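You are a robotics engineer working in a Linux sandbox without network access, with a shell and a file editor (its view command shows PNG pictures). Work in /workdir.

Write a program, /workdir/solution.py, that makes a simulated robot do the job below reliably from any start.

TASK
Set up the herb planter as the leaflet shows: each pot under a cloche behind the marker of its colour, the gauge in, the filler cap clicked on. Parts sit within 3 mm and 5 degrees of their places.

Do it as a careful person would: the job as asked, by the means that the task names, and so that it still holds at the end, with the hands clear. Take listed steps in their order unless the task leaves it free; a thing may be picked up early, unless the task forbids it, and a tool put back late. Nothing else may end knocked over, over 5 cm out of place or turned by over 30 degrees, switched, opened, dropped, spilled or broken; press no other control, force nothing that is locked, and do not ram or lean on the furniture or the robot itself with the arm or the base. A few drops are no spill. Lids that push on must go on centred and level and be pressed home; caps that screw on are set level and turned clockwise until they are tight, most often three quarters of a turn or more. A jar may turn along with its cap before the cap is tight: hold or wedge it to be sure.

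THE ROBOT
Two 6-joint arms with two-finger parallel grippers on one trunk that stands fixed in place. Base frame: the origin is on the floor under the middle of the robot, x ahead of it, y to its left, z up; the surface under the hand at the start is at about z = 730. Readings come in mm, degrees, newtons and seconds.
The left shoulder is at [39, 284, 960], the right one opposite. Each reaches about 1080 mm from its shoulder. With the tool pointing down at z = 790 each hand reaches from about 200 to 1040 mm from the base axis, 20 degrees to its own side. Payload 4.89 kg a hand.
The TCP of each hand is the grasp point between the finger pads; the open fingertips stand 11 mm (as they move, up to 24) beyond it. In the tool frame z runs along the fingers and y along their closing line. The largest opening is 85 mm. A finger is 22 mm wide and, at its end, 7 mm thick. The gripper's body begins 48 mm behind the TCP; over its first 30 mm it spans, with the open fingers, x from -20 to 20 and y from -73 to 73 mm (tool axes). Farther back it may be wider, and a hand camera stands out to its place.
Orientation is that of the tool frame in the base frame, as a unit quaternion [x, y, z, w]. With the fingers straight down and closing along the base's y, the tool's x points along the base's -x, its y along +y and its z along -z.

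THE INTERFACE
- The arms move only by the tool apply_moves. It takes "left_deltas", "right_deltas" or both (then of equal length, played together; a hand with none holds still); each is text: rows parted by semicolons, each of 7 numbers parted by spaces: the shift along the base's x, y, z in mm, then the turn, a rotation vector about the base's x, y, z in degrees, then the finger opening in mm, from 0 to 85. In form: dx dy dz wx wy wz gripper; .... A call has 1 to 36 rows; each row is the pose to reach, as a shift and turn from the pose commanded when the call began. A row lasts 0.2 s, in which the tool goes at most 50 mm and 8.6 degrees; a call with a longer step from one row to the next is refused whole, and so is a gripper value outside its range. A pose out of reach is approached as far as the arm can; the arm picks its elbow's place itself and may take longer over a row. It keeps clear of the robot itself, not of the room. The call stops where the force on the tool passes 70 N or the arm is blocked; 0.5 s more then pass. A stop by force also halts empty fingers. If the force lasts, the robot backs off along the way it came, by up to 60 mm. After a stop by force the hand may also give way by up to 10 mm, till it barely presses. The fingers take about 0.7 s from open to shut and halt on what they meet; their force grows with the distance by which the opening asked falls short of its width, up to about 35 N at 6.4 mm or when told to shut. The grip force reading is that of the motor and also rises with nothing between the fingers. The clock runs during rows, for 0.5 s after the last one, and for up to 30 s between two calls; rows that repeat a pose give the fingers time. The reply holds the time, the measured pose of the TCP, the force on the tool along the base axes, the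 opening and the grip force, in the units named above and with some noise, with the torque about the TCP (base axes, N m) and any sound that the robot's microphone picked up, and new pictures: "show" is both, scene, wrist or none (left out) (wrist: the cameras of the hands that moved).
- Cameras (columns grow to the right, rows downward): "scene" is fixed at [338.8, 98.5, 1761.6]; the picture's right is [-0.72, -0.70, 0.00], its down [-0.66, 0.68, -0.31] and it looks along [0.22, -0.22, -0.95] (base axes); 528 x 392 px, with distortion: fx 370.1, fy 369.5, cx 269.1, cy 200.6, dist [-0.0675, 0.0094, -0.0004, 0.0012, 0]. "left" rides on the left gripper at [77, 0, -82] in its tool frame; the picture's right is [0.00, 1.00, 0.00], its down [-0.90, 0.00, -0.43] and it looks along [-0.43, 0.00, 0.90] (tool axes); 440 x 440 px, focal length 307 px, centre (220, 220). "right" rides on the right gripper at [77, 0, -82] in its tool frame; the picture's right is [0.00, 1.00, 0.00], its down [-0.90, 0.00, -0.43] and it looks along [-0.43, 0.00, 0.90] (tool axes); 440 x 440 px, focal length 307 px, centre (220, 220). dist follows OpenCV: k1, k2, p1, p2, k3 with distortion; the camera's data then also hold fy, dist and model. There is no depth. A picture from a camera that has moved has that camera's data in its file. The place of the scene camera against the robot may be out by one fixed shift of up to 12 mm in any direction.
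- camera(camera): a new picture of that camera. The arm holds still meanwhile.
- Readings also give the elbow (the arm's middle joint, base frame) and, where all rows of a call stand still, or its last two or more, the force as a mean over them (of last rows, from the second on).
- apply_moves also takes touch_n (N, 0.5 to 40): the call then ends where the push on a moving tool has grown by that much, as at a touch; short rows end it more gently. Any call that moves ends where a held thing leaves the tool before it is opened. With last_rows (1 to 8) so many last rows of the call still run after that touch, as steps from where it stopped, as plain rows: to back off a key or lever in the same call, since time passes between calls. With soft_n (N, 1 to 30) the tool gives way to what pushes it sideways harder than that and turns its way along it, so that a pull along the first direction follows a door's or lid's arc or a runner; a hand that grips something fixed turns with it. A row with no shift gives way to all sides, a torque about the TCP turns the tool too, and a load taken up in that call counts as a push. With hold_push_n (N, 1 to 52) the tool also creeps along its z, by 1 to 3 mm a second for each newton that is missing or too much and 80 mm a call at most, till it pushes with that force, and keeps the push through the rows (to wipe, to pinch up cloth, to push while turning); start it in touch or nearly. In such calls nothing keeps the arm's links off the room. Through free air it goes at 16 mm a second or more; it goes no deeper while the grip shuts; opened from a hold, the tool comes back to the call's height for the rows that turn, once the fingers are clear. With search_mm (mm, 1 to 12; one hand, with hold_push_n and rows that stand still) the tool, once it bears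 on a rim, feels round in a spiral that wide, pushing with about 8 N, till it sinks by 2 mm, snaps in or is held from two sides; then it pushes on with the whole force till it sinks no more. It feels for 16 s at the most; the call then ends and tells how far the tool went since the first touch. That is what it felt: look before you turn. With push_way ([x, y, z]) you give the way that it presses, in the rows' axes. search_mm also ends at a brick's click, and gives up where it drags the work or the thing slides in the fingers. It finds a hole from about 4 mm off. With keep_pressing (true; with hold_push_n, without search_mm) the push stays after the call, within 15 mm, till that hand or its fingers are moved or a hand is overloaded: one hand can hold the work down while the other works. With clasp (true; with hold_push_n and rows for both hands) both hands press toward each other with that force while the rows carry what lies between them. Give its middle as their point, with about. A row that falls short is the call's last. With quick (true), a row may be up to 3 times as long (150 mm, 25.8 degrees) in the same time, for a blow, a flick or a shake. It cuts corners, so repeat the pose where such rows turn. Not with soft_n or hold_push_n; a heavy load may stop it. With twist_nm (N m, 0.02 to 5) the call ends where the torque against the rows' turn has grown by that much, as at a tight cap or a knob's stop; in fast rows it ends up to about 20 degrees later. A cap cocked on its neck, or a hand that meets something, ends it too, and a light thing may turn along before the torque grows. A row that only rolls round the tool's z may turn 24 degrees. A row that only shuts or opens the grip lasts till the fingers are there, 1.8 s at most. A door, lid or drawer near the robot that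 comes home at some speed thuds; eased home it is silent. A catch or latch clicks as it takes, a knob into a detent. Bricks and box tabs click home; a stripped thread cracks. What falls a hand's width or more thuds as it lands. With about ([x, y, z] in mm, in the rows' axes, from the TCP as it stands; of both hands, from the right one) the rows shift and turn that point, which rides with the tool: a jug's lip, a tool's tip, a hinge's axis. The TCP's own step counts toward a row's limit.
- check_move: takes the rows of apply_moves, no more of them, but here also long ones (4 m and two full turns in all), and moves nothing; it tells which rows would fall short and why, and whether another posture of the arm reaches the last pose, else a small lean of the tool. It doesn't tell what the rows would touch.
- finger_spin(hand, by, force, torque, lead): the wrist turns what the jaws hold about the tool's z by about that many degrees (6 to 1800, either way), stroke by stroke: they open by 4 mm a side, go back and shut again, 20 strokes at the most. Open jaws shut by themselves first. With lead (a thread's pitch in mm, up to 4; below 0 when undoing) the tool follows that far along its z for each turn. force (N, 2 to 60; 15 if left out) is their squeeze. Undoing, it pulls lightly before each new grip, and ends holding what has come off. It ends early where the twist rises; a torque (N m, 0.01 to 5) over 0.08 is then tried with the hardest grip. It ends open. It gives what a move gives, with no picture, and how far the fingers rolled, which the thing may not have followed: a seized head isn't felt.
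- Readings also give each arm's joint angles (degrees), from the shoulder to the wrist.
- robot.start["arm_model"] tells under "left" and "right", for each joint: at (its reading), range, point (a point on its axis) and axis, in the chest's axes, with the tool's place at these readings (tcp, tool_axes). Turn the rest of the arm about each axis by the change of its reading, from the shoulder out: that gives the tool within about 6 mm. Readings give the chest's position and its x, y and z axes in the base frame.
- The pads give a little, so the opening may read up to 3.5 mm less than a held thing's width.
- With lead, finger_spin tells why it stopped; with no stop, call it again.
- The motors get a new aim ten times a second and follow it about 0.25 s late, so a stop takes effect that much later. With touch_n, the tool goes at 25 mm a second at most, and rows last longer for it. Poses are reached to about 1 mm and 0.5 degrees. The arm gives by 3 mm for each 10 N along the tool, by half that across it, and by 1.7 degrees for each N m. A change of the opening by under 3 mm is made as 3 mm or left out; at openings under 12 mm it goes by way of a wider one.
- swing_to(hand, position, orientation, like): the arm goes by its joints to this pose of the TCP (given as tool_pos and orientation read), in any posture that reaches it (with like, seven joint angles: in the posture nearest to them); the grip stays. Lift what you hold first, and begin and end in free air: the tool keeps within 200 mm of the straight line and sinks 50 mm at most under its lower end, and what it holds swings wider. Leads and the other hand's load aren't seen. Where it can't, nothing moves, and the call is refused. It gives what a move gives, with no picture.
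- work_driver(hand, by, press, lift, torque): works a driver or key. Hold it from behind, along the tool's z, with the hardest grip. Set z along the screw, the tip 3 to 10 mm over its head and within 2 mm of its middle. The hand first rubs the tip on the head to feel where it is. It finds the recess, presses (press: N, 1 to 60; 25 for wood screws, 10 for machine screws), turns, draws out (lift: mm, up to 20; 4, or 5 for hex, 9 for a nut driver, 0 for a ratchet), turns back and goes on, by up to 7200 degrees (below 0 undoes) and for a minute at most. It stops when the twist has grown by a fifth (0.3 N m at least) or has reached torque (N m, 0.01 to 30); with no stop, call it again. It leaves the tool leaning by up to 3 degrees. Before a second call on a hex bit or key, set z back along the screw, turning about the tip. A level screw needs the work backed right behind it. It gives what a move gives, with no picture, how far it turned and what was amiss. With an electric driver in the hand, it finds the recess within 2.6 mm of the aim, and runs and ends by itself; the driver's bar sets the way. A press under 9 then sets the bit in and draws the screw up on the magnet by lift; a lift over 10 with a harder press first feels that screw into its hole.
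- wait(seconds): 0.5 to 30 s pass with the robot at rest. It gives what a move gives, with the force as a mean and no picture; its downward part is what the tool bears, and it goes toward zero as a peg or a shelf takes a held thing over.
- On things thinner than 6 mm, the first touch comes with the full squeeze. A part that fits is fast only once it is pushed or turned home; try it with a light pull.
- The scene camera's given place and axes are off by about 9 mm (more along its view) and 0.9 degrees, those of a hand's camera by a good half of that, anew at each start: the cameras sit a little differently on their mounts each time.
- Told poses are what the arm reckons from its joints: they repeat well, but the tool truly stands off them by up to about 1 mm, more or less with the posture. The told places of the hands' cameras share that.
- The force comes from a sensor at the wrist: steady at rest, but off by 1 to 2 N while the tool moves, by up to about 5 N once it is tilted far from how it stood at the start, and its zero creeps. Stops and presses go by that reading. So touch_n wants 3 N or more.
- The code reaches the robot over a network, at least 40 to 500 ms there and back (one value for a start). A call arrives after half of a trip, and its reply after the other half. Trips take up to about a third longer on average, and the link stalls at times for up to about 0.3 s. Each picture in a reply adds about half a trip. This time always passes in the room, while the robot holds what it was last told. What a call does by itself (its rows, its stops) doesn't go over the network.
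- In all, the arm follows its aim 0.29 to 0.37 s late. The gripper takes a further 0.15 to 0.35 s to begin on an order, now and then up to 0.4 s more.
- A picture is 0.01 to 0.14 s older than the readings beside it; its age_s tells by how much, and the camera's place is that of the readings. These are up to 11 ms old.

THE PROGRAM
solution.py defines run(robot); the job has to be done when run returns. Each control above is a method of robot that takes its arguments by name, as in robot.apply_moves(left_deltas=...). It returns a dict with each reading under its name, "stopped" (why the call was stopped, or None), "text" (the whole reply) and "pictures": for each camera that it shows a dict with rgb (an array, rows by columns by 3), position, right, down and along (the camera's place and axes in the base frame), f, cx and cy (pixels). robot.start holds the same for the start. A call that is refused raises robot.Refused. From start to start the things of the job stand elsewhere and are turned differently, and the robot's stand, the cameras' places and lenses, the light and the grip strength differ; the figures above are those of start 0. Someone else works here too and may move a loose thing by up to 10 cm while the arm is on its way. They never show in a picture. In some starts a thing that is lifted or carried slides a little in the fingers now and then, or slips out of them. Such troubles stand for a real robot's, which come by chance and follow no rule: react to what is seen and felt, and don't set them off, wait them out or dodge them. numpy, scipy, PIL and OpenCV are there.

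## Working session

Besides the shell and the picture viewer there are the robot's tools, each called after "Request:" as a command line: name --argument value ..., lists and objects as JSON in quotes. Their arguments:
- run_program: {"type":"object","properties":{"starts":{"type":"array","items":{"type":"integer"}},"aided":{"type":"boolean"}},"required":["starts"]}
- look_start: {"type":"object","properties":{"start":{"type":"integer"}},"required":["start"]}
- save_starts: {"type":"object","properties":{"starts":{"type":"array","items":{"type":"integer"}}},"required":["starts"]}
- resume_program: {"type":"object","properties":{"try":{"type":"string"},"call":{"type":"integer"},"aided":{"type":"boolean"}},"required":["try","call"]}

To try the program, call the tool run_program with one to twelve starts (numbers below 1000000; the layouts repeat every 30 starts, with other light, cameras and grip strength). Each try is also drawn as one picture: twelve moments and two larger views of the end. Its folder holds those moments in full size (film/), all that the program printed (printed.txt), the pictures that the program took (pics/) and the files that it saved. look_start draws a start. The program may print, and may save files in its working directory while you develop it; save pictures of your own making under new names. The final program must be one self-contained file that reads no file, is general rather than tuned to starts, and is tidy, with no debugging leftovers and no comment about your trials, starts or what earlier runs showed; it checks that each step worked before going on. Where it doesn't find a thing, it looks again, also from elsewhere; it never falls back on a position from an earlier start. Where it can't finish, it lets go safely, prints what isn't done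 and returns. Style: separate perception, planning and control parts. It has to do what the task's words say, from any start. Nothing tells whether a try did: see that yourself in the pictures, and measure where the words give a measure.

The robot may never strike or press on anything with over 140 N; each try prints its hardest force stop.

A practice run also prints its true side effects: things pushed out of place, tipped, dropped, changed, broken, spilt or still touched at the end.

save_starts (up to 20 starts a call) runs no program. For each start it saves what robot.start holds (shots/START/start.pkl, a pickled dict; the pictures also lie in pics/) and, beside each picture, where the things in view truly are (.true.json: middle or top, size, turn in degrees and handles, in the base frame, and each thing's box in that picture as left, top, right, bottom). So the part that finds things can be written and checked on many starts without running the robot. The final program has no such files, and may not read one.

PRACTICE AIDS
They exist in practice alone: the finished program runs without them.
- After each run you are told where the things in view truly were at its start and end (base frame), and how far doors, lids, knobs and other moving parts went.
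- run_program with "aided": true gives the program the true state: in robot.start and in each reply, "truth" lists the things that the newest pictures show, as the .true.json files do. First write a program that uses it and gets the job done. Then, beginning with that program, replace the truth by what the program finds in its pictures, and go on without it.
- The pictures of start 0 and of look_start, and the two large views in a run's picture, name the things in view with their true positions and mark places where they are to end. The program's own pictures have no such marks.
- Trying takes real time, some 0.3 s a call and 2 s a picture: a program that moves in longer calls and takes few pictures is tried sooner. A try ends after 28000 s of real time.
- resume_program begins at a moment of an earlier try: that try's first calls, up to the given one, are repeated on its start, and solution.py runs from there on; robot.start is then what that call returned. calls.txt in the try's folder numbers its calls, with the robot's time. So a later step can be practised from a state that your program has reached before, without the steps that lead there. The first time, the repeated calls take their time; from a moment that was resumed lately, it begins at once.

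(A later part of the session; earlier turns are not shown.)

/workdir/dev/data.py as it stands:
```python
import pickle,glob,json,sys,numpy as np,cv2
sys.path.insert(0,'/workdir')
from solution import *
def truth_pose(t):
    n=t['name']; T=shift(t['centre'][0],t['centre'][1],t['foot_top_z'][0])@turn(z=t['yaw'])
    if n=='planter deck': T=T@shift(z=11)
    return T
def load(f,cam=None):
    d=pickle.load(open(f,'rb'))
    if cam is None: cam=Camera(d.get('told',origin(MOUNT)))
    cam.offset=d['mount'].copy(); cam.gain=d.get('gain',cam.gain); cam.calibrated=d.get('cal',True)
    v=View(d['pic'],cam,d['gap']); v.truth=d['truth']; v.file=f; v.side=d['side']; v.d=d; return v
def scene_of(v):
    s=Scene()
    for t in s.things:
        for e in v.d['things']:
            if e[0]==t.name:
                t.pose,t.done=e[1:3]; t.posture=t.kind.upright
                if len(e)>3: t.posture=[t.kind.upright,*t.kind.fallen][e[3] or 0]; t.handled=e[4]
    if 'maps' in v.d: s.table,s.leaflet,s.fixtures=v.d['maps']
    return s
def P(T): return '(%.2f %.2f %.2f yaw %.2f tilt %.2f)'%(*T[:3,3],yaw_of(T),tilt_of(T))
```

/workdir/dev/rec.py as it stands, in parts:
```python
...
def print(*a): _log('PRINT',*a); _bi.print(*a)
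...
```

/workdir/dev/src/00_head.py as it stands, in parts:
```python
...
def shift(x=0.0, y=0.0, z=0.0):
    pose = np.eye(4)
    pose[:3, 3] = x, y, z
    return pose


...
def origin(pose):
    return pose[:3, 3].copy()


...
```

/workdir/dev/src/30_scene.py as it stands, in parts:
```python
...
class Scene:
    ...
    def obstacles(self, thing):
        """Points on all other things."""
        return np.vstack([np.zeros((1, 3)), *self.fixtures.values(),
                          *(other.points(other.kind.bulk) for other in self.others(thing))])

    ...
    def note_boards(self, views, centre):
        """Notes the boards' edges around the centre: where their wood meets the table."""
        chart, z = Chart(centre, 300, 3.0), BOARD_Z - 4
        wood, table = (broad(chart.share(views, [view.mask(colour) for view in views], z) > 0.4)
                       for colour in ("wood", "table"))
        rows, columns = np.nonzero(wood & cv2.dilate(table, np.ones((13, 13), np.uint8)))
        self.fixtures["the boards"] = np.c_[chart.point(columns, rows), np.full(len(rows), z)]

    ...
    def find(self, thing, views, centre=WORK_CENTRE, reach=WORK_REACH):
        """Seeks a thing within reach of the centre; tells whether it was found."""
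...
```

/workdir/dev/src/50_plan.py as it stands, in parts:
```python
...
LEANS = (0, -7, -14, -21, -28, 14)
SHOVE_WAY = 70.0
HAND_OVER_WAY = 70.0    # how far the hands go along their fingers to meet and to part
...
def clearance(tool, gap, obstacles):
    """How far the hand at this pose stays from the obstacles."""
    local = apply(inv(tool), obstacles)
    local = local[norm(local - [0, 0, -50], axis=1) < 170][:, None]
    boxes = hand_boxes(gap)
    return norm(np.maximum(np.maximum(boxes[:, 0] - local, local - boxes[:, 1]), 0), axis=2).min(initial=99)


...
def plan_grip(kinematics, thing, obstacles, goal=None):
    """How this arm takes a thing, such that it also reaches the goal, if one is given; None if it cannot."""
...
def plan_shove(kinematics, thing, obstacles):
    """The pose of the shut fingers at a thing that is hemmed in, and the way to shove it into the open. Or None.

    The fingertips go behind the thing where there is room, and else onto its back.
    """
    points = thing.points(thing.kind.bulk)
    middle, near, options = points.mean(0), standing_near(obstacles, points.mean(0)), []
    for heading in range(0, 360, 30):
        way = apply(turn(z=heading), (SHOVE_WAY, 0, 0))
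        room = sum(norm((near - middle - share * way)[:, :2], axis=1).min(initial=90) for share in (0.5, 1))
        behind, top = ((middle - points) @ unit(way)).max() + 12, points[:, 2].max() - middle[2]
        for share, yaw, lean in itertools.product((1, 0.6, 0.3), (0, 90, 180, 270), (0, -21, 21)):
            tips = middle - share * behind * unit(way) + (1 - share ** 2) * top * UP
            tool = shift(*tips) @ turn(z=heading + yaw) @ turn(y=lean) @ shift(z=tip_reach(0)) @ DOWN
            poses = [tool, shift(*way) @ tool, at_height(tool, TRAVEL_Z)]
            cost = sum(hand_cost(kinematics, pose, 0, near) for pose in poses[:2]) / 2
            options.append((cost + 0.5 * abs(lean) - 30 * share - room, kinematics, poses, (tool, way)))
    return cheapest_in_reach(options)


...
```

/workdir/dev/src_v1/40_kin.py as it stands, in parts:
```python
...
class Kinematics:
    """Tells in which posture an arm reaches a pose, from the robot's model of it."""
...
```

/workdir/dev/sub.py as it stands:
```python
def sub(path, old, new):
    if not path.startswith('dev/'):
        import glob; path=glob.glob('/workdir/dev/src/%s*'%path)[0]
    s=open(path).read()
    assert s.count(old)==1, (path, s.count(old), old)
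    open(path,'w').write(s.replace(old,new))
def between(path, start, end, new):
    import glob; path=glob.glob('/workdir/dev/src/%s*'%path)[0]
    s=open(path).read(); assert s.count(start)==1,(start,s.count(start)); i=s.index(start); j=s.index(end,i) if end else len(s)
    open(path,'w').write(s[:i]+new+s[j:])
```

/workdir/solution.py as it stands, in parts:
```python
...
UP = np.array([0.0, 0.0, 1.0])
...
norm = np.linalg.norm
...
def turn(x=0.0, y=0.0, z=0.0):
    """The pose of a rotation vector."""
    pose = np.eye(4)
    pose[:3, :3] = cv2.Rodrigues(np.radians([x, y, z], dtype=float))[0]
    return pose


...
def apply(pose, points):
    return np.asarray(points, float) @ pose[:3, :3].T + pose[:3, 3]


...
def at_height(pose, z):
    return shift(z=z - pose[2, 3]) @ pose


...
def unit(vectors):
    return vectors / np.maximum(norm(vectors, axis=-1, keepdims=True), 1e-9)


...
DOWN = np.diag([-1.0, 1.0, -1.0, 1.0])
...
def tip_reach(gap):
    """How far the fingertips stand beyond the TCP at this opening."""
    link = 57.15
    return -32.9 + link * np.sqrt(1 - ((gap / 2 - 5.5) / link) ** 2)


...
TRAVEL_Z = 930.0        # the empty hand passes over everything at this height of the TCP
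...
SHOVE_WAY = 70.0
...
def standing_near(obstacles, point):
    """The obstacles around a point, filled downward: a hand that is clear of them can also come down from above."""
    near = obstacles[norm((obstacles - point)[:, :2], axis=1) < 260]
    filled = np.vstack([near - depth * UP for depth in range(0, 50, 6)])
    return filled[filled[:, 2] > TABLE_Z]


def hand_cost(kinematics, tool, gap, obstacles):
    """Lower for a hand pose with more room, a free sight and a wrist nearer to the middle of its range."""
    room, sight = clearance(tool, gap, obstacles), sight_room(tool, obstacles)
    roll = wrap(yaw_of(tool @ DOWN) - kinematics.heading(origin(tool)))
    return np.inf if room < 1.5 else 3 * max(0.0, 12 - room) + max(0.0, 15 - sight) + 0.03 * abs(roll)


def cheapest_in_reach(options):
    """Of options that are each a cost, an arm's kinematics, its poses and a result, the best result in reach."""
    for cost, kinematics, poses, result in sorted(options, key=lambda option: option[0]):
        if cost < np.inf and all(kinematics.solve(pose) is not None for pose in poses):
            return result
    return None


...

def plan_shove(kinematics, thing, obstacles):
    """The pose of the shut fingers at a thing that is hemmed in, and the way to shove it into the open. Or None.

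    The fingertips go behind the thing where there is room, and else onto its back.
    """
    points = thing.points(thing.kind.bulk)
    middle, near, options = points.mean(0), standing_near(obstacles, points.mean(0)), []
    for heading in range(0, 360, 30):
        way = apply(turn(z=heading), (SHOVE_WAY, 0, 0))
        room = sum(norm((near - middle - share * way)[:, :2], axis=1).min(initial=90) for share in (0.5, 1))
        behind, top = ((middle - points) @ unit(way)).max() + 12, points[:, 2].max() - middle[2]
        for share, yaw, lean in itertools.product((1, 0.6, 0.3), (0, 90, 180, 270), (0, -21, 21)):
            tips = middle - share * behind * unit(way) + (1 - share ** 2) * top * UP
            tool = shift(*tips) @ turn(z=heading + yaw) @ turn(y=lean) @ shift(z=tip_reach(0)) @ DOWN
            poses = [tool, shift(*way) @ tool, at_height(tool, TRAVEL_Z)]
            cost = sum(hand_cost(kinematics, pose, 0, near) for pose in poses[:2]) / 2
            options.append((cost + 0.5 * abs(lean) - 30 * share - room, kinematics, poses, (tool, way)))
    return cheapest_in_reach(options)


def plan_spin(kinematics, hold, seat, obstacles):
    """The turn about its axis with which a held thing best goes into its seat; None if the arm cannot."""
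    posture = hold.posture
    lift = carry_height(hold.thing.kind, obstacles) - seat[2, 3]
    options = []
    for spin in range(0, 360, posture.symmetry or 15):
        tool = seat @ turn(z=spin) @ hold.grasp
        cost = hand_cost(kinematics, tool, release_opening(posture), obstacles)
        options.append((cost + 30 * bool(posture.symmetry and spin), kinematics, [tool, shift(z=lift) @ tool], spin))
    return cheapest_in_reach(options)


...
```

```bash
cd /workdir && cat dev/rec.py dev/x_slip.py dev/t_shove.py dev/e.sh dev/build.sh
```

```text
# ---- dev only: recording ----
import pickle as _pk, time as _time, builtins as _bi
_N=[0]; _LOG=open('log.txt','w'); _T={'truth':None,'time':0,'calls':0}
def _log(*a): _bi.print('[%d %.0fs]'%(_T['calls'],_T['time']),*a,file=_LOG,flush=True)
def print(*a): _log('PRINT',*a); _bi.print(*a)
def P(T): return '(%.1f %.1f %.1f yaw %.1f tilt %.1f)'%(*T[:3,3],yaw_of(T),tilt_of(T))
def _pi(t): return None if t.posture is None else t.kind.postures.index(t.posture)
def _look(self):
    o=self.robot.camera(camera=self.side); pic=o["pictures"][self.side]; _N[0]+=1; _T['calls']+=1
    _T['truth']=o.get('truth')
    h=self.hold; sc=_T['job'].scene
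    _pk.dump(dict(pic=pic,mount=self.camera.offset.copy(),told=origin(self.camera.mount),cal=self.camera.calibrated,gain=self.camera.gain,gap=self.gap,side=self.side,truth=o.get('truth'),
        hold=h and (h.thing.name,h.grasp,h.bias,h.taken),things=[(t.name,t.pose,t.done,_pi(t),t.handled) for t in sc.things],maps=(sc.table,sc.leaflet,sc.fixtures)),open('v%03d.pkl'%_N[0],'wb'))
    v=View(pic,self.camera,self.gap); v.n=_N[0]; v.truth=o.get('truth'); _log('look v%03d'%v.n,self.side,P(self.pose@DOWN),'gap',self.gap)
    _changes(o.get('truth'))
    return v
Arm.look=_look
_SEEN={}
def _changes(tr):
    if any(a.hold for a in getattr(_T['job'],'arms',[])): return
    for t in tr or []:
        if t['name']!='planter trough' and abs(t['centre'][2]-{'pot':778,'ker':811,'uge':788,'che':830,'cap':801.5,'eck':794}.get(t['name'][-3:],0))<1 and t['tilt']<2: continue
        k=t['name']; c=np.array(t['centre']); old=_SEEN.setdefault(k,[])
        near=[o for o in old if norm(o[0]-c)<4 and abs(o[1]-t['tilt'])<4]
        if not near:
            if len(old)>=(3 if k=='cloche' else 1): _log('   TRUE',k,t['centre'],'yaw',t['yaw'],'tilt',t['tilt'])
            old.append((c,t['tilt']))
_read0=Arm._read
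def _read(self,r):
    _read0(self,r); _T['time']=r['time']; _T['calls']+=1; _T['text']=r.get('text')
    if r.get('stopped') or r.get('heard'): _log('   STOP' if r.get('stopped') else '   ',(r.get('stopped') or '')[:130],r.get('heard',''),P(self.pose@DOWN),self.force,'gap',self.gap)
    return r
Arm._read=_read
def _true(th,view,pose):
    if not getattr(view,'truth',None): return None
    key='cloche' if th.kind is CLOCHE else th.name.split()[-1]
    c=[t for t in view.truth if t['name'].endswith(key) and (th.kind not in (POT,MARKER) or t['name'].startswith(th.colour))]
    if not c: return None
    t=min(c,key=lambda t:norm(np.array(t['centre'])-origin(pose)))
    mid=apply(pose,(0,0,2.5 if th.kind is DECK else t['size'][2]/2))
    sym=th.kind.upright.symmetry
    return 'err %s'%(mid-t['centre']).round(1)+(' yaw %.1f'%wrap(yaw_of(pose)-t['yaw'],sym) if sym and not t['tilt']>20 else '')+(' ttilt %d'%t['tilt'] if t['tilt'] else '')
def _wrap(cls,name):
    def deco(f):
        old=getattr(cls,name); setattr(cls,name,lambda self,*a,**k:f(old,self,*a,**k))
    return deco
_fs0=fit_shape
def fit_shape(*a,**k): _T['fit']=_fs0(*a,**k); return _T['fit']
_bf0=best_fit
def best_fit(*a,**k): _T['fit']=_bf0(*a,**k); return _T['fit']
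def _F(f): return '%.2f/%d/%.1f'%(f.share,f.count,f.spread)
@_wrap(Scene,'fit')
def _(old,self,thing,views,*a,**k):
    f=old(self,thing,views,*a,**k); _log('   fit',thing.name,'p%d'%_pi(thing),[getattr(v,'n',0) for v in views],P(f.pose),_F(f),_true(thing,views[-1],f.pose) or ''); return f
@_wrap(Scene,'in_seat')
def _(old,self,thing,views):
    seat=self.seat(thing); r=old(self,thing,views); f=_T['fit']; d=inv(seat)@f.pose
    _log('   seat' if r else '   SEAT?',thing.name,[v.n for v in views],origin(d).round(1),rotvec(d).round(1),_F(f),_true(thing,views[-1],f.pose) or ''); return r
def _held(tag):
    def f(old,self,hold,view):
        t0=hold.taken; old(self,hold,view); f=_T['fit']; d=t0@inv(view.tool)@f.pose@(hold.bias if tag=='held' else np.eye(4)); now=view.tool@inv(hold.grasp)
        _log('   '+tag,hold.thing.name,'change',origin(d).round(1),rotvec(d).round(1),_F(f),'GRASP',_true(hold.thing,view,now) or '','tilt %.0f'%tilt_of(now))
    return f
_wrap(Scene,'follow_held')(_held('held')); _wrap(Scene,'learn_bias')(_held('bias')); _wrap(Scene,'learn_grasp')(_held('learn'))
@_wrap(Job,'__init__')
def _(old,self,robot): _T['job']=self; _T['calls']=-2; old(self,robot); _changes(robot.start.get('truth'))
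@_wrap(Job,'attempt')
def _(old,self,thing,step): _log('=====',thing.name,step.__name__); return old(self,thing,step)
@_wrap(Insertion,'sink')
def _(old,self):
    r=old(self); _log('   sunk' if r else '   NOTSUNK',self.thing.name,self.offset.round(1),'F',self.arm.force); return r
@_wrap(Arm,'feel_way_down')
def _(old,self,*a):
    p=self.pose; _log('   FEEL from',P(p@DOWN)); old(self,*a); _log('   felt',(origin(self.pose)-origin(p)).round(1),self.force,_T['text'][:260].replace('\n',' '))
@_wrap(Picker,'hand_over')
def _(old,self,giver,posture):
    _log('   HANDOVER',giver.side,giver.hold.thing.name); return old(self,giver,posture)
# dev: lets chosen parts fall once, to practise the recovery
_DROPS={'the red marker':(0,(170,0)),'the yellow marker':(0,(60,-100)),'the blue marker':(40,(0,-260))}
@_wrap(Insertion,'run')
def _(old,self):
    if self.thing.name not in _DROPS: return old(self)
    lean,(dx,y)=_DROPS.pop(self.thing.name); arm=self.arm; s=1 if arm.side=='right' else -1
    xy=(self.scene.trough.pose[0,3]+dx,y); z=900 if lean==0 else 790
    tool=shift(*xy,960)@turn(z=-90*s*bool(lean))@DOWN
    arm.travel(tool,960)
    if lean:
        tool=shift(*xy,960)@turn(x=lean*s)@turn(z=-90*s)@DOWN; arm.move(tool)
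    arm.move(at_height(tool,z+(30 if lean>65 else 0)))
    hold,arm.hold=arm.hold,None; arm.opening=85
    arm.send([np.r_[0,12*k*(lean==0),0,0,0,0] for k in range(1,6)])
    arm.move(at_height(arm.pose,960)); arm.move(shift(*xy,960)@DOWN); arm.grip(0); arm.hold=hold
    raise Setback('DROPPED on purpose')
import sys,time; sys.path.insert(0,'/workdir/dev')
from ov import *
st=pickle.load(open(glob.glob('/workdir/shots/*/start.pkl')[0],'rb')); K={s:Kinematics(st,s) for s in ('left','right')}; ims=[]
for a in sys.argv[1:]:
    run,name,ns=a.split(':'); vs=[load('/workdir/runs/%s/v%03d.pkl'%(run,int(n))) for n in ns.split(',')]; s=scene_of(vs[-1]); th=[t for t in s.things if name in t.name][0]
    c=np.r_[origin(vs[-1].tool)[:2],730]; s.note_boards(vs,c); th.handled=True
    print(a,s.find(th,vs,c,250),P(th.pose)); k=K[vs[-1].side]; ob=s.obstacles(th); t=time.time(); plan=plan_shove(k,th,ob)
    tool,way=plan; tip=apply(tool,(0,0,tip_reach(0))); mid=th.points(th.kind.bulk).mean(0)
    print('  %.1fs'%(time.time()-t),'tip-mid',(tip-mid).round(),'way',way.round(),P(tool@DOWN),'grip now',plan_grip(k,th,ob) is not None,
        'after',[plan_grip(k,replace(th,pose=shift(*(f*way))@th.pose),ob) is not None for f in (0.3,0.6,0.9)])
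    v=vs[-1]; im=np.ascontiguousarray(v.raw).copy(); p=v.project(np.array([tip,tip+way])).astype(int); cv2.arrowedLine(im,tuple(map(int,p[0])),tuple(map(int,p[1])),(255,0,255),2); ims.append(im)
montage(ims,3,'/tmp/a.png')
#!/bin/bash
# events of a run
grep -E "PRINT|TRUE|left the tool|FEEL|felt|NOTSUNK|SEAT\?" $1/log.txt | sed 's/stopped in row/row/; s/the commanded pose is now[^(]*//' | tr -s ' ' | cut -c1-${2:-170}
#!/bin/bash
cd /workdir
python3 - "$@" <<'PY'
import sys,glob
parts=[open(f).read().strip('\n') for f in sorted(glob.glob('dev/src/*.py'))+sys.argv[1:]]
open('solution.py','w').write('\n\n\n'.join(parts)+'\n')
PY
python3 -c "import ast;ast.parse(open('/workdir/solution.py').read())"
```

```bash
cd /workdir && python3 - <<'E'
import sys; sys.path.insert(0,'dev')
from sub import *
sub('50','''        behind, top = (''','''        freed = plan_grip(kinematics, replace(thing, pose=shift(*(0.7 * way)) @ thing.pose), obstacles) is not None
        behind, top = (''')
sub('50','''- 30 * share - room, kinematics''','''- 30 * share - room - 60 * freed, kinematics''')
E
dev/build.sh; grep -n "shove" -r dev/*.py | head; history | tail -3; grep -n "look v05[0-9]" runs/022_start47/log.txt | head -3; bash dev/e.sh runs/022_start47 120 | head -20; bash dev/e.sh runs/021_start19 120 | head -20
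```

```text
dev/t_shove.py:7:    print(a,s.find(th,vs,c,250),P(th.pose)); k=K[vs[-1].side]; ob=s.obstacles(th); t=time.time(); plan=plan_shove(k,th,ob)
176:[197 376s] look v050 right (644.1 -531.5 930.0 yaw -14.7 tilt 0.4) gap 85.3
180:[199 378s] look v051 right (646.1 -531.9 859.2 yaw -15.2 tilt 0.4) gap 80.3
186:[203 386s] look v052 right (652.7 -562.1 859.3 yaw 29.9 tilt 0.1) gap 80.3
[47 96s] TRUE planter trough [450.0, -22.0, 759.0] yaw -90.0 tilt 0
[199 378s] TRUE yellow chives pot [652.0, -562.0, 768.0] yaw -98.0 tilt 0
[213 405s] STOP row 9 (right hand): the held thing left the tool; (635.5 -446.4 913.7 yaw 33.1 tilt 0.0) [ 0.6 -0.1 0.8]
[213 405s] PRINT the yellow pot: it slipped out of the fingers
[218 415s] TRUE yellow chives pot [679.0, -580.0, 764.0] yaw -121.0 tilt 78
[220 420s] SEAT? the yellow pot [55, 56] [ 0. 0. -0.] [-0. -0. 0.] 0.00/0/8.0 err [-218.7 574.3 14. ] ttilt 78
[225 438s] PRINT the yellow pot: no hand can get at it
[230 448s] SEAT? the yellow pot [57, 58] [ 0. 0. -0.] [-0. -0. 0.] 0.00/0/8.0 err [-215.7 576.3 14. ] ttilt 78
[235 468s] PRINT the yellow pot: no hand can get at it
[240 478s] SEAT? the yellow pot [59, 60] [ 0. 0. -0.] [-0. -0. 0.] 0.00/0/8.0 err [-215.7 576.3 14. ] ttilt 78
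[245 498s] PRINT the yellow pot: no hand can get at it
[248 502s] TRUE yellow chives pot [673.0, -577.0, 764.0] yaw -110.0 tilt 78
[250 507s] SEAT? the yellow pot [61, 62] [ 0. 0. -0.] [-0. -0. 0.] 0.00/0/8.0 err [-212.7 571.3 14. ] ttilt 78
[255 527s] PRINT the yellow pot: no hand can get at it
[260 537s] SEAT? the yellow pot [63, 64] [ 0. 0. -0.] [-0. -0. 0.] 0.00/0/8.0 err [-213.7 571.3 14. ] ttilt 78
[265 556s] PRINT the yellow pot: no hand can get at it
[327 669s] NOTSUNK the red marker [ 0.5 0.1 15.3] F [ 0.1 -0.1 0.1]
[464 902s] SEAT? the yellow pot [115, 116] [ 0. -0. 0.] [-0. 0. 0.] 0.00/0/8.0 err [-211.9 571.2 14. ] ttilt 78
[469 920s] PRINT the yellow pot: no hand can get at it
[474 930s] SEAT? the yellow pot [117, 118] [ 0. -0. 0.] [-0. 0. 0.] 0.00/0/8.0 err [-211.9 571.2 14. ] ttilt 78
[48 105s] TRUE planter trough [539.0, -21.0, 759.0] yaw -90.0 tilt 0
[287 598s] FEEL from (495.3 69.5 850.6 yaw -89.7 tilt 0.6)
[288 602s] felt [ 0.8 0.1 -15.4] [-1.19 2. 5.91] time: 601.7 left_tool_pos: [496.1, 69.6, 835.2] left_orientation: [0.70
[321 663s] FEEL from (495.8 -6.2 850.8 yaw -89.8 tilt 0.3)
[322 667s] felt [ 0.2 0. -15.1] [-0.48 1.16 6.02] time: 666.9 left_tool_pos: [496.0, -6.2, 835.7] left_orientation: [0.7
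[347 712s] STOP row 10 (left hand): the held thing left the tool; (669.4 -1.7 894.8 yaw -43.5 tilt 0.3) [-0.2 2.3 -0.7] 
[347 712s] PRINT the blue marker: it slipped out of the fingers
[355 732s] TRUE blue parsley marker [619.0, 28.0, 731.0] yaw -110.0 tilt 90
[357 737s] SEAT? the blue marker [83, 84] [-0. 0. 0.] [ 0. 0. -0.] 0.00/0/8.0 err [-122.4 -110.2 80.5] ttilt 90
[365 774s] PRINT the blue marker: no hand can get at it
[368 781s] TRUE blue parsley marker [649.0, 78.0, 731.0] yaw -110.0 tilt 90
[370 786s] SEAT? the blue marker [85, 86] [-0.6 -0.8 0. ] [ 0. -0. 0.1] 0.08/2/8.0 err [-153.2 -159.6 80.5] ttilt 90
[568 1209s] PRINT The planter is set up.
```

```bash
cd /workdir && python3 dev/t_shove.py "022_start47:yellow pot:55,56" "022_start47:yellow pot:63,64" "022_start48:red pot:52,53" "021_start19:blue marker:83,84" 2>&1 | tail -12
```

```text
022_start47:yellow pot:55,56 True (667.00 -555.77 758.58 yaw 26.36 tilt 78.00)
  2.5s tip-mid [  9. -16.  19.] way [-35.  61.   0.] (694.87 -609.35 810.70 yaw 30.00 tilt 0.00) grip now False after [False, True, True]
022_start47:yellow pot:63,64 True (662.52 -552.05 758.58 yaw 24.05 tilt 78.00)
  2.5s tip-mid [  9. -16.  19.] way [-35.  61.   0.] (688.97 -606.54 810.70 yaw 30.00 tilt 0.00) grip now False after [True, True, True]
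022_start48:red pot:52,53 True (598.49 -49.18 748.58 yaw -160.27 tilt 78.00)
  2.5s tip-mid [12. -0. 27.] way [-70.   0.   0.] (596.45 -9.80 808.82 yaw -0.00 tilt 0.00) grip now False after [True, True, False]
021_start19:blue marker:83,84 True (601.10 34.41 731.50 yaw 70.23 tilt 90.00)
  5.4s tip-mid [-9. 15.  1.] way [ 35. -61.   0.] (626.53 44.37 754.85 yaw 30.00 tilt 21.00) grip now False after [True, True, True]
```

View /tmp/a.png

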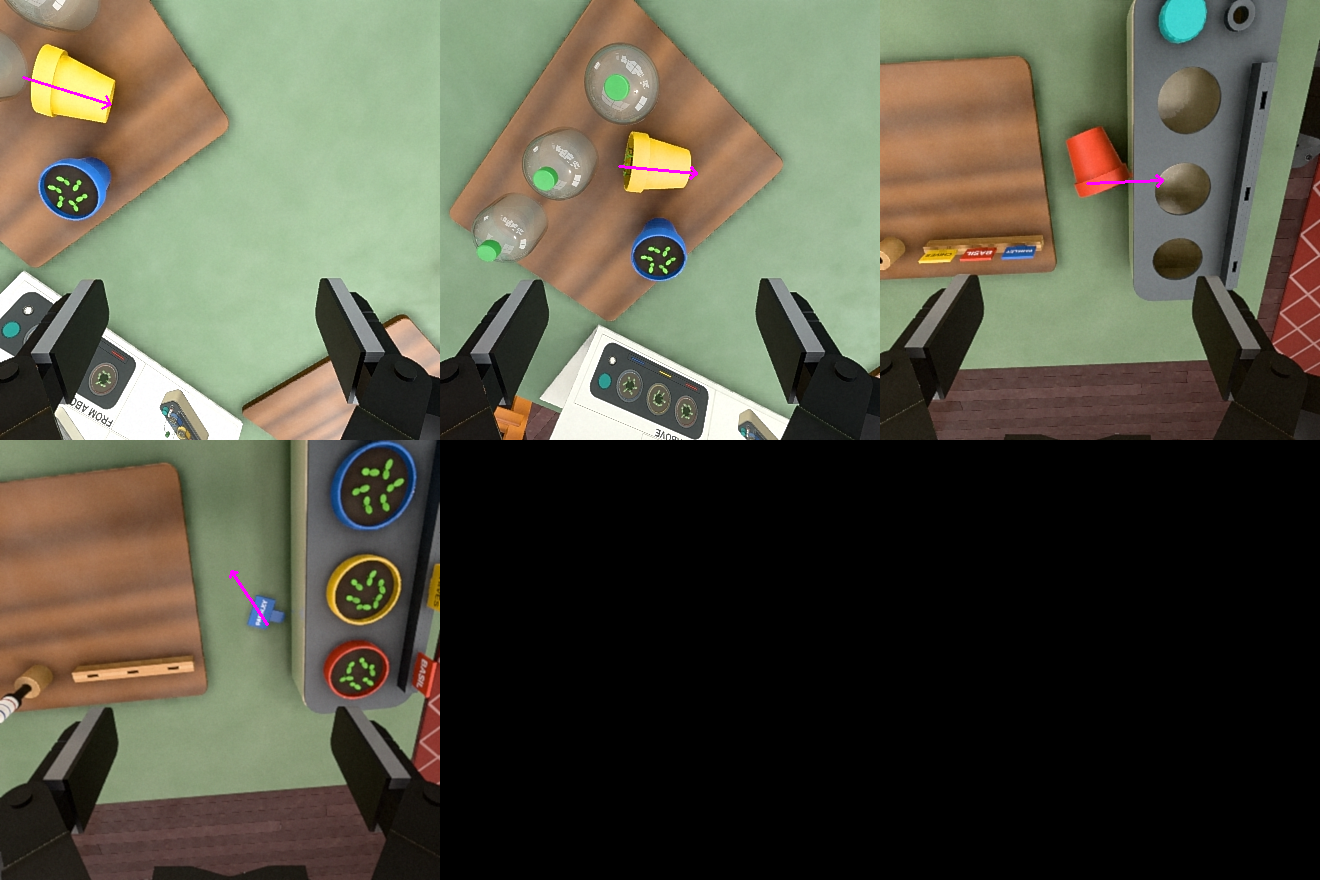

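```bash
cd /workdir && python3 - <<'E'
import sys; sys.path.insert(0,'dev')
from sub import *
between('50','''def plan_shove(''','''def plan_spin(''','''def plan_shove(kinematics, thing, obstacles):
    """The pose of the shut fingers at a thing that is hemmed in, and the way to shove it into the open. Or None.

    The fingertips go behind the thing where there is room, and else onto its back.
    """
    points = thing.points(thing.kind.bulk)
    middle, near, options = points.mean(0), standing_near(obstacles, points.mean(0)), []
    for heading in range(0, 360, 30):
        way = apply(turn(z=heading), (SHOVE_WAY, 0, 0))
        rooms = [norm((near - point)[:, :2], axis=1).min(initial=90) for point in np.linspace(middle, middle + way, 9)]
        freed = plan_grip(kinematics, replace(thing, pose=shift(*(0.7 * way)) @ thing.pose), obstacles) is not None
        gain = 2 * np.mean(rooms) + 3 * min(40, *rooms) + 60 * freed
        behind, top = ((middle - points) @ unit(way)).max() + 12, points[:, 2].max() - middle[2]
        for share, yaw, lean in itertools.product((1, 0.6, 0.3), (0, 90, 180, 270), (0, -21, 21)):
            tips = middle - share * behind * unit(way) + (1 - share ** 2) * top * UP
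            tool = shift(*tips) @ turn(z=heading + yaw) @ turn(y=lean) @ shift(z=tip_reach(0)) @ DOWN
            poses = [tool, shift(*way) @ tool, at_height(tool, TRAVEL_Z)]
            cost = sum(hand_cost(kinematics, pose, 0, near) for pose in poses[:2]) / 2
            options.append((cost + 0.5 * abs(lean) - 30 * share - gain, kinematics, poses, (tool, way)))
    return cheapest_in_reach(options)


''')
E
dev/build.sh; sed -n '/^def plan_shove/,/^def release_opening/p' solution.py | tail -18; python3 dev/t_shove.py "022_start47:yellow pot:55,56" "022_start47:yellow pot:63,64" "022_start48:red pot:52,53" "021_start19:blue marker:83,84" 2>&1 | tail -12
```

```text
            cost = sum(hand_cost(kinematics, pose, 0, near) for pose in poses[:2]) / 2
            options.append((cost + 0.5 * abs(lean) - 30 * share - gain, kinematics, poses, (tool, way)))
    return cheapest_in_reach(options)


def plan_spin(kinematics, hold, seat, obstacles):
    """The turn about its axis with which a held thing best goes into its seat; None if the arm cannot."""
    posture = hold.posture
    lift = carry_height(hold.thing.kind, obstacles) - seat[2, 3]
    options = []
    for spin in range(0, 360, posture.symmetry or 15):
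        tool = seat @ turn(z=spin) @ hold.grasp
        cost = hand_cost(kinematics, tool, release_opening(posture), obstacles)
        options.append((cost + 30 * bool(posture.symmetry and spin), kinematics, [tool, shift(z=lift) @ tool], spin))
    return cheapest_in_reach(options)


def release_opening(posture):
022_start47:yellow pot:55,56 True (667.00 -555.77 758.58 yaw 26.36 tilt 78.00)
  2.9s tip-mid [  9. -16.  19.] way [-35.  61.   0.] (694.87 -609.35 810.70 yaw 30.00 tilt 0.00) grip now False after [False, True, True]
022_start47:yellow pot:63,64 True (662.52 -552.05 758.58 yaw 24.05 tilt 78.00)
  2.9s tip-mid [  9. -16.  19.] way [-35.  61.   0.] (688.97 -606.54 810.70 yaw 30.00 tilt 0.00) grip now False after [True, True, True]
022_start48:red pot:52,53 True (598.49 -49.18 748.58 yaw -160.27 tilt 78.00)
  2.6s tip-mid [ 0. 35.  0.] way [ -0. -70.   0.] (584.37 25.27 781.45 yaw 180.00 tilt 0.00) grip now False after [False, False, False]
021_start19:blue marker:83,84 True (601.10 34.41 731.50 yaw 70.23 tilt 90.00)
  5.3s tip-mid [-9. 15.  1.] way [ 35. -61.   0.] (626.53 44.37 754.85 yaw 30.00 tilt 21.00) grip now False after [True, True, True]
```

View /tmp/a.png

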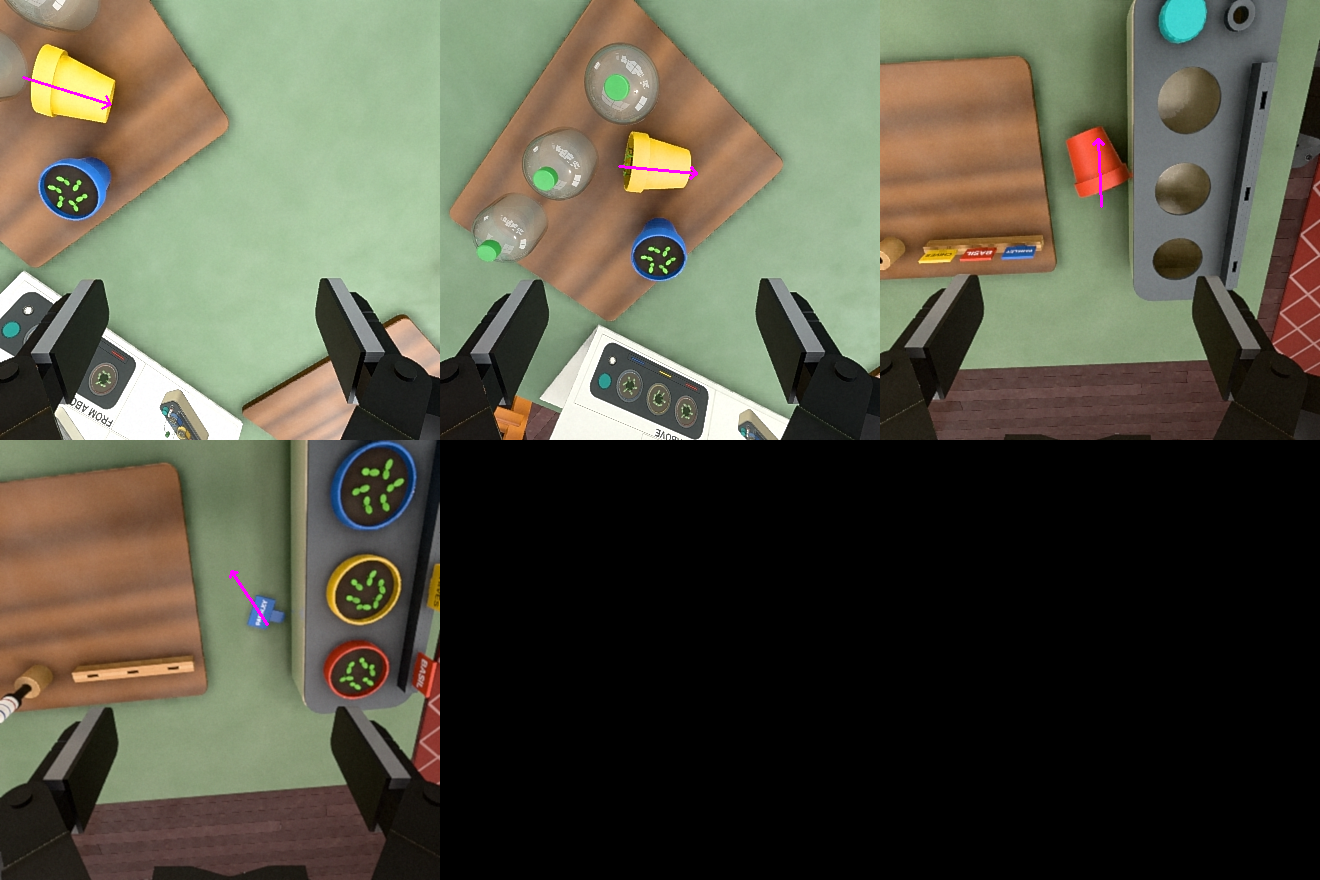

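```bash
cd /workdir && python3 - <<'E'
import sys; sys.path.insert(0,'dev')
from sub import *
sub('50','''    for heading in range(0, 360, 30):
        way = apply(turn(z=heading), (SHOVE_WAY, 0, 0))
''','''    for heading, length in itertools.product(range(0, 360, 30), SHOVE_WAYS):
        way = apply(turn(z=heading), (length, 0, 0))
''')
sub('50','SHOVE_WAY = 70.0','SHOVE_WAYS = (32.0, 70.0)')
E
dev/build.sh; python3 dev/t_shove.py "022_start47:yellow pot:55,56" "022_start47:yellow pot:63,64" "022_start48:red pot:52,53" "021_start19:blue marker:83,84" 2>&1 | tail -12; bash dev/e.sh runs/022_start48 120 | head -20
```

```text
022_start47:yellow pot:55,56 True (667.00 -555.77 758.58 yaw 26.36 tilt 78.00)
  5.5s tip-mid [  9. -16.  19.] way [-35.  61.   0.] (694.87 -609.35 810.70 yaw 30.00 tilt 0.00) grip now False after [False, True, True]
022_start47:yellow pot:63,64 True (662.52 -552.05 758.58 yaw 24.05 tilt 78.00)
  5.4s tip-mid [  9. -16.  19.] way [-16.  28.   0.] (688.97 -606.54 810.70 yaw -60.00 tilt 0.00) grip now False after [False, True, True]
022_start48:red pot:52,53 True (598.49 -49.18 748.58 yaw -160.27 tilt 78.00)
  4.8s tip-mid [ 0. 35.  0.] way [ -0. -70.   0.] (584.37 25.27 781.45 yaw 180.00 tilt 0.00) grip now False after [False, False, False]
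021_start19:blue marker:83,84 True (601.10 34.41 731.50 yaw 70.23 tilt 90.00)
  11.6s tip-mid [-15.   0.   1.] way [32.  0.  0.] (621.07 24.76 754.85 yaw 180.00 tilt 21.00) grip now False after [True, True, True]
[47 106s] TRUE planter trough [499.0, -17.0, 759.0] yaw 90.0 tilt 0
[78 166s] STOP row 5 (right hand): the held thing left the tool; (795.1 -93.3 886.8 yaw -0.0 tilt 0.3) [ 0.2 -0.1 -0.3] 
[78 166s] PRINT the deck: it slipped out of the fingers
[85 180s] SEAT? the deck [25, 26] [0. 0. 0.] [ 0. -0. -0.] 0.00/0/8.0 err [-296.6 32.9 41.5] yaw -89.8
[152 320s] FEEL from (520.4 -134.5 829.3 yaw -59.7 tilt 0.1)
[153 324s] felt [ -0.5 0.3 -10.4] [-0.76 0.92 6.78] time: 323.6 left_tool_pos: [519.9, -134.2, 818.9] left_orientation: 
[182 384s] STOP row 7 (right hand): the held thing left the tool; (664.5 -31.1 914.4 yaw 24.6 tilt 0.2) [-0.1 0.6 -0.1] 
[182 384s] PRINT the red pot: it slipped out of the fingers
[187 393s] TRUE red basil pot [589.0, -24.0, 754.0] yaw -161.0 tilt 78
[189 399s] SEAT? the red pot [50, 51] [-1.8 -0.7 -0.5] [-0. 0. -0.] 0.22/39/0.4 err [-81.4 100.3 23.5] ttilt 78
[194 420s] PRINT the red pot: no hand can get at it
[200 436s] SEAT? the red pot [52, 53] [-2.3 -1.3 -1.8] [-0. -0. 0.] 0.20/58/0.3 err [-82. 99.8 22.2] ttilt 78
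[205 458s] PRINT the red pot: no hand can get at it
[211 475s] SEAT? the red pot [54, 55] [-5.7 -0.6 -5.4] [0. 0. 0.] 0.23/68/0.2 err [-81.3 103.2 18.6] ttilt 78
[216 497s] PRINT the red pot: no hand can get at it
[222 513s] SEAT? the red pot [56, 57] [-1.7 -1.3 -1.4] [-0. -0. 0.] 0.22/63/0.3 err [-82.1 99.2 22.6] ttilt 78
[227 535s] PRINT the red pot: no hand can get at it
[233 552s] SEAT? the red pot [58, 59] [-4.4 -0.7 -3.4] [-0. 0. 0.] 0.21/61/0.3 err [-81.4 100.9 20.6] ttilt 78
[238 573s] PRINT the red pot: no hand can get at it
[256 612s] STOP row 4 (right hand): the held thing left the tool; (700.4 -545.9 910.2 yaw -14.9 tilt 0.4) [ 0.5 1.2 -0.8
```

```bash
cd /workdir && cat > /tmp/t.py <<'E'
import sys,time; sys.path.insert(0,'/workdir/dev')
from ov import *
st=pickle.load(open(glob.glob('/workdir/shots/*/start.pkl')[0],'rb')); K={s:Kinematics(st,s) for s in ('left','right')}
vs=[load('/workdir/runs/022_start48/v%03d.pkl'%n) for n in (52,53)]; s=scene_of(vs[-1]); th=[t for t in s.things if 'red pot' in t.name][0]
c=np.r_[origin(vs[-1].tool)[:2],730]; s.note_boards(vs,c); th.handled=True; s.find(th,vs,c,250); ob=s.obstacles(th); k=K['right']
points=th.points(th.kind.bulk); middle=points.mean(0); near=standing_near(ob,middle); print(middle, P(s.deck.pose))
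for heading,length in itertools.product((-90,-60,-30,0,30,60,90),(32,70)):
    way=apply(turn(z=heading),(length,0,0))
    rooms=[norm((near-p)[:,:2],axis=1).min(initial=90) for p in np.linspace(middle,middle+way,9)]
    freed=plan_grip(k,replace(th,pose=shift(*(0.7*way))@th.pose),ob) is not None
    behind,top=((middle-points)@unit(way)).max()+12,points[:,2].max()-middle[2]
    best={}
    for share,yaw,lean in itertools.product((1,.6,.3),(0,90,180,270),(0,-21,21)):
        tips=middle-share*behind*unit(way)+(1-share**2)*top*UP
        tool=shift(*tips)@turn(z=heading+yaw)@turn(y=lean)@shift(z=tip_reach(0))@DOWN
        best[share]=max(best.get(share,0),round(clearance(tool,0,near),1))
    print(heading,length,np.round(rooms)[::2],freed,best)
E
python3 /tmp/t.py
```

```text
[584.37481313  -9.79716283 757.46995941] (497.95 -17.46 791.99 yaw -90.20 tilt 0.00)
-90 32 [31. 31. 31. 31. 32.] False {1: np.float64(21.0), 0.6: np.float64(21.1), 0.3: np.float64(21.1)}
-90 70 [31. 31. 32. 32. 32.] False {1: np.float64(21.0), 0.6: np.float64(21.1), 0.3: np.float64(21.1)}
-60 32 [31. 35. 39. 44. 46.] False {1: np.float64(2.2), 0.6: np.float64(8.7), 0.3: np.float64(14.1)}
-60 70 [31. 40. 45. 36. 27.] False {1: np.float64(2.2), 0.6: np.float64(8.7), 0.3: np.float64(14.1)}
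-30 32 [31. 38. 45. 41. 34.] False {1: 0, 0.6: 0, 0.3: np.float64(8.5)}
-30 70 [31. 47. 32. 17.  1.] True {1: 0, 0.6: 0, 0.3: np.float64(8.5)}
0 32 [31. 39. 46. 38. 30.] False {1: np.float64(1.2), 0.6: 0, 0.3: np.float64(8.3)}
0 70 [31. 45. 27. 10.  1.] True {1: np.float64(1.2), 0.6: 0, 0.3: np.float64(8.3)}
30 32 [31. 38. 45. 41. 34.] False {1: 0, 0.6: 0, 0.3: np.float64(9.0)}
30 70 [31. 47. 32. 17.  2.] True {1: 0, 0.6: 0, 0.3: np.float64(9.0)}
60 32 [31. 35. 39. 43. 46.] False {1: 0, 0.6: np.float64(5.7), 0.3: np.float64(12.6)}
60 70 [31. 40. 45. 36. 27.] False {1: 0, 0.6: np.float64(5.7), 0.3: np.float64(12.6)}
90 32 [31. 31. 31. 31. 31.] False {1: np.float64(21.3), 0.6: np.float64(21.2), 0.3: np.float64(21.2)}
90 70 [31. 31. 31. 31. 31.] False {1: np.float64(21.3), 0.6: np.float64(21.2), 0.3: np.float64(21.2)}
```

```bash
cd /workdir && python3 - <<'E'
import sys; sys.path.insert(0,'dev')
from sub import *
between('50','''def plan_shove(''','''def plan_spin(''','''def shove_ways(kinematics, thing, obstacles):
    """Yields ways to shove a thing, each with a merit: for the room along it and for a grip at its end."""
    middle = thing.points(thing.kind.bulk).mean(0)
    for heading, length in itertools.product(range(0, 360, 30), SHOVE_WAYS):
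        way = apply(turn(z=heading), (length, 0, 0))
        rooms = [norm((obstacles - point)[:, :2], axis=1).min() for point in np.linspace(middle, middle + way, 12)]
        freed = plan_grip(kinematics, replace(thing, pose=shift(*(0.8 * way)) @ thing.pose), obstacles) is not None
        yield 2 * np.minimum(rooms, 70).mean() + 3 * min(40, *rooms) + 60 * freed - 0.2 * length, heading, way


def plan_shove(kinematics, thing, obstacles):
    """The pose of the shut fingers at a thing that is hemmed in, and the way to shove it into the open. Or None.

    The fingertips go behind the thing where there is room, and else onto its back.
    """
    points = thing.points(thing.kind.bulk)
    middle, near, options = points.mean(0), standing_near(obstacles, points.mean(0)), []
    for merit, heading, way in sorted(shove_ways(kinematics, thing, obstacles), key=lambda entry: -entry[0])[:10]:
        behind, top = ((middle - points) @ unit(way)).max() + 12, points[:, 2].max() - middle[2]
        for share, yaw, lean in itertools.product((1, 0.6, 0.3), (0, 90, 180, 270), (0, -21, 21)):
            tips = middle - share * behind * unit(way) + (1 - share ** 2) * top * UP
            tool = shift(*tips) @ turn(z=heading + yaw) @ turn(y=lean) @ shift(z=tip_reach(0)) @ DOWN
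            poses = [shift(*(done * way)) @ tool for done in (0, 0.5, 1)]
            cost = np.mean([hand_cost(kinematics, pose, 0, near) for pose in poses]) + 0.5 * abs(lean)
            options.append((cost - 30 * share - merit, kinematics, [*poses, at_height(tool, TRAVEL_Z)], (tool, way)))
    return cheapest_in_reach(options)


''')
sub('50','SHOVE_WAYS = (32.0, 70.0)','SHOVE_WAYS = (35.0, 70.0, 130.0, 190.0)')
E
dev/build.sh; python3 dev/t_shove.py "022_start47:yellow pot:55,56" "022_start47:yellow pot:63,64" "022_start48:red pot:52,53" "021_start19:blue marker:83,84" 2>&1 | tail -12
```

```text
022_start47:yellow pot:55,56 True (667.00 -555.77 758.58 yaw 26.36 tilt 78.00)
  4.6s tip-mid [  9. -16.  19.] way [-17.  30.   0.] (694.87 -609.35 810.70 yaw 30.00 tilt 0.00) grip now False after [False, False, True]
022_start47:yellow pot:63,64 True (662.52 -552.05 758.58 yaw 24.05 tilt 78.00)
  4.4s tip-mid [ 16. -27.   0.] way [-17.  30.   0.] (695.23 -617.39 791.45 yaw -60.00 tilt 0.00) grip now False after [False, True, True]
022_start48:red pot:52,53 True (598.49 -49.18 748.58 yaw -160.27 tilt 78.00)
  4.4s tip-mid [ 0. 35.  0.] way [  -0. -190.    0.] (584.37 25.27 781.45 yaw 180.00 tilt 0.00) grip now False after [False, False, True]
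021_start19:blue marker:83,84 True (601.10 34.41 731.50 yaw 70.23 tilt 90.00)
  9.7s tip-mid [  0. -31.   0.] way [  0. 190.   0.] (627.92 -6.11 755.48 yaw 180.00 tilt 0.00) grip now False after [False, False, True]
```

```bash
cd /workdir && python3 - <<'E'
import sys; sys.path.insert(0,'dev')
from sub import *
sub('50','60 * freed - 0.2 * length','90 * freed - 0.4 * length')
sub('50','shift(*(0.8 * way)) @ thing.pose','shift(*(way - 12 * unit(way))) @ thing.pose')
sub('50','''        freed = plan_grip(kinematics, replace(thing, pose=shift(*(way - 12 * unit(way))) @ thing.pose), obstacles) is not None
''','''        shoved = replace(thing, pose=shift(*(way - 12 * unit(way))) @ thing.pose)
        freed = plan_grip(kinematics, shoved, obstacles) is not None
''')
E
dev/build.sh; python3 dev/t_shove.py "022_start47:yellow pot:55,56" "022_start47:yellow pot:63,64" "022_start48:red pot:52,53" "021_start19:blue marker:83,84" 2>&1 | tail -12; dev/build.sh dev/rec.py
```

```text
022_start47:yellow pot:55,56 True (667.00 -555.77 758.58 yaw 26.36 tilt 78.00)
  4.5s tip-mid [  9. -16.  19.] way [-17.  30.   0.] (694.87 -609.35 810.70 yaw 30.00 tilt 0.00) grip now False after [False, False, True]
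022_start47:yellow pot:63,64 True (662.52 -552.05 758.58 yaw 24.05 tilt 78.00)
  4.2s tip-mid [ 16. -27.   0.] way [-17.  30.   0.] (695.23 -617.39 791.45 yaw -60.00 tilt 0.00) grip now False after [False, True, True]
022_start48:red pot:52,53 True (598.49 -49.18 748.58 yaw -160.27 tilt 78.00)
  4.1s tip-mid [ 0. 35.  0.] way [  -0. -190.    0.] (584.37 25.27 781.45 yaw 180.00 tilt 0.00) grip now False after [False, False, True]
021_start19:blue marker:83,84 True (601.10 34.41 731.50 yaw 70.23 tilt 90.00)
  8.5s tip-mid [-9. 15.  1.] way [ 18. -30.   0.] (626.53 44.37 754.85 yaw 30.00 tilt 21.00) grip now False after [False, True, True]
```

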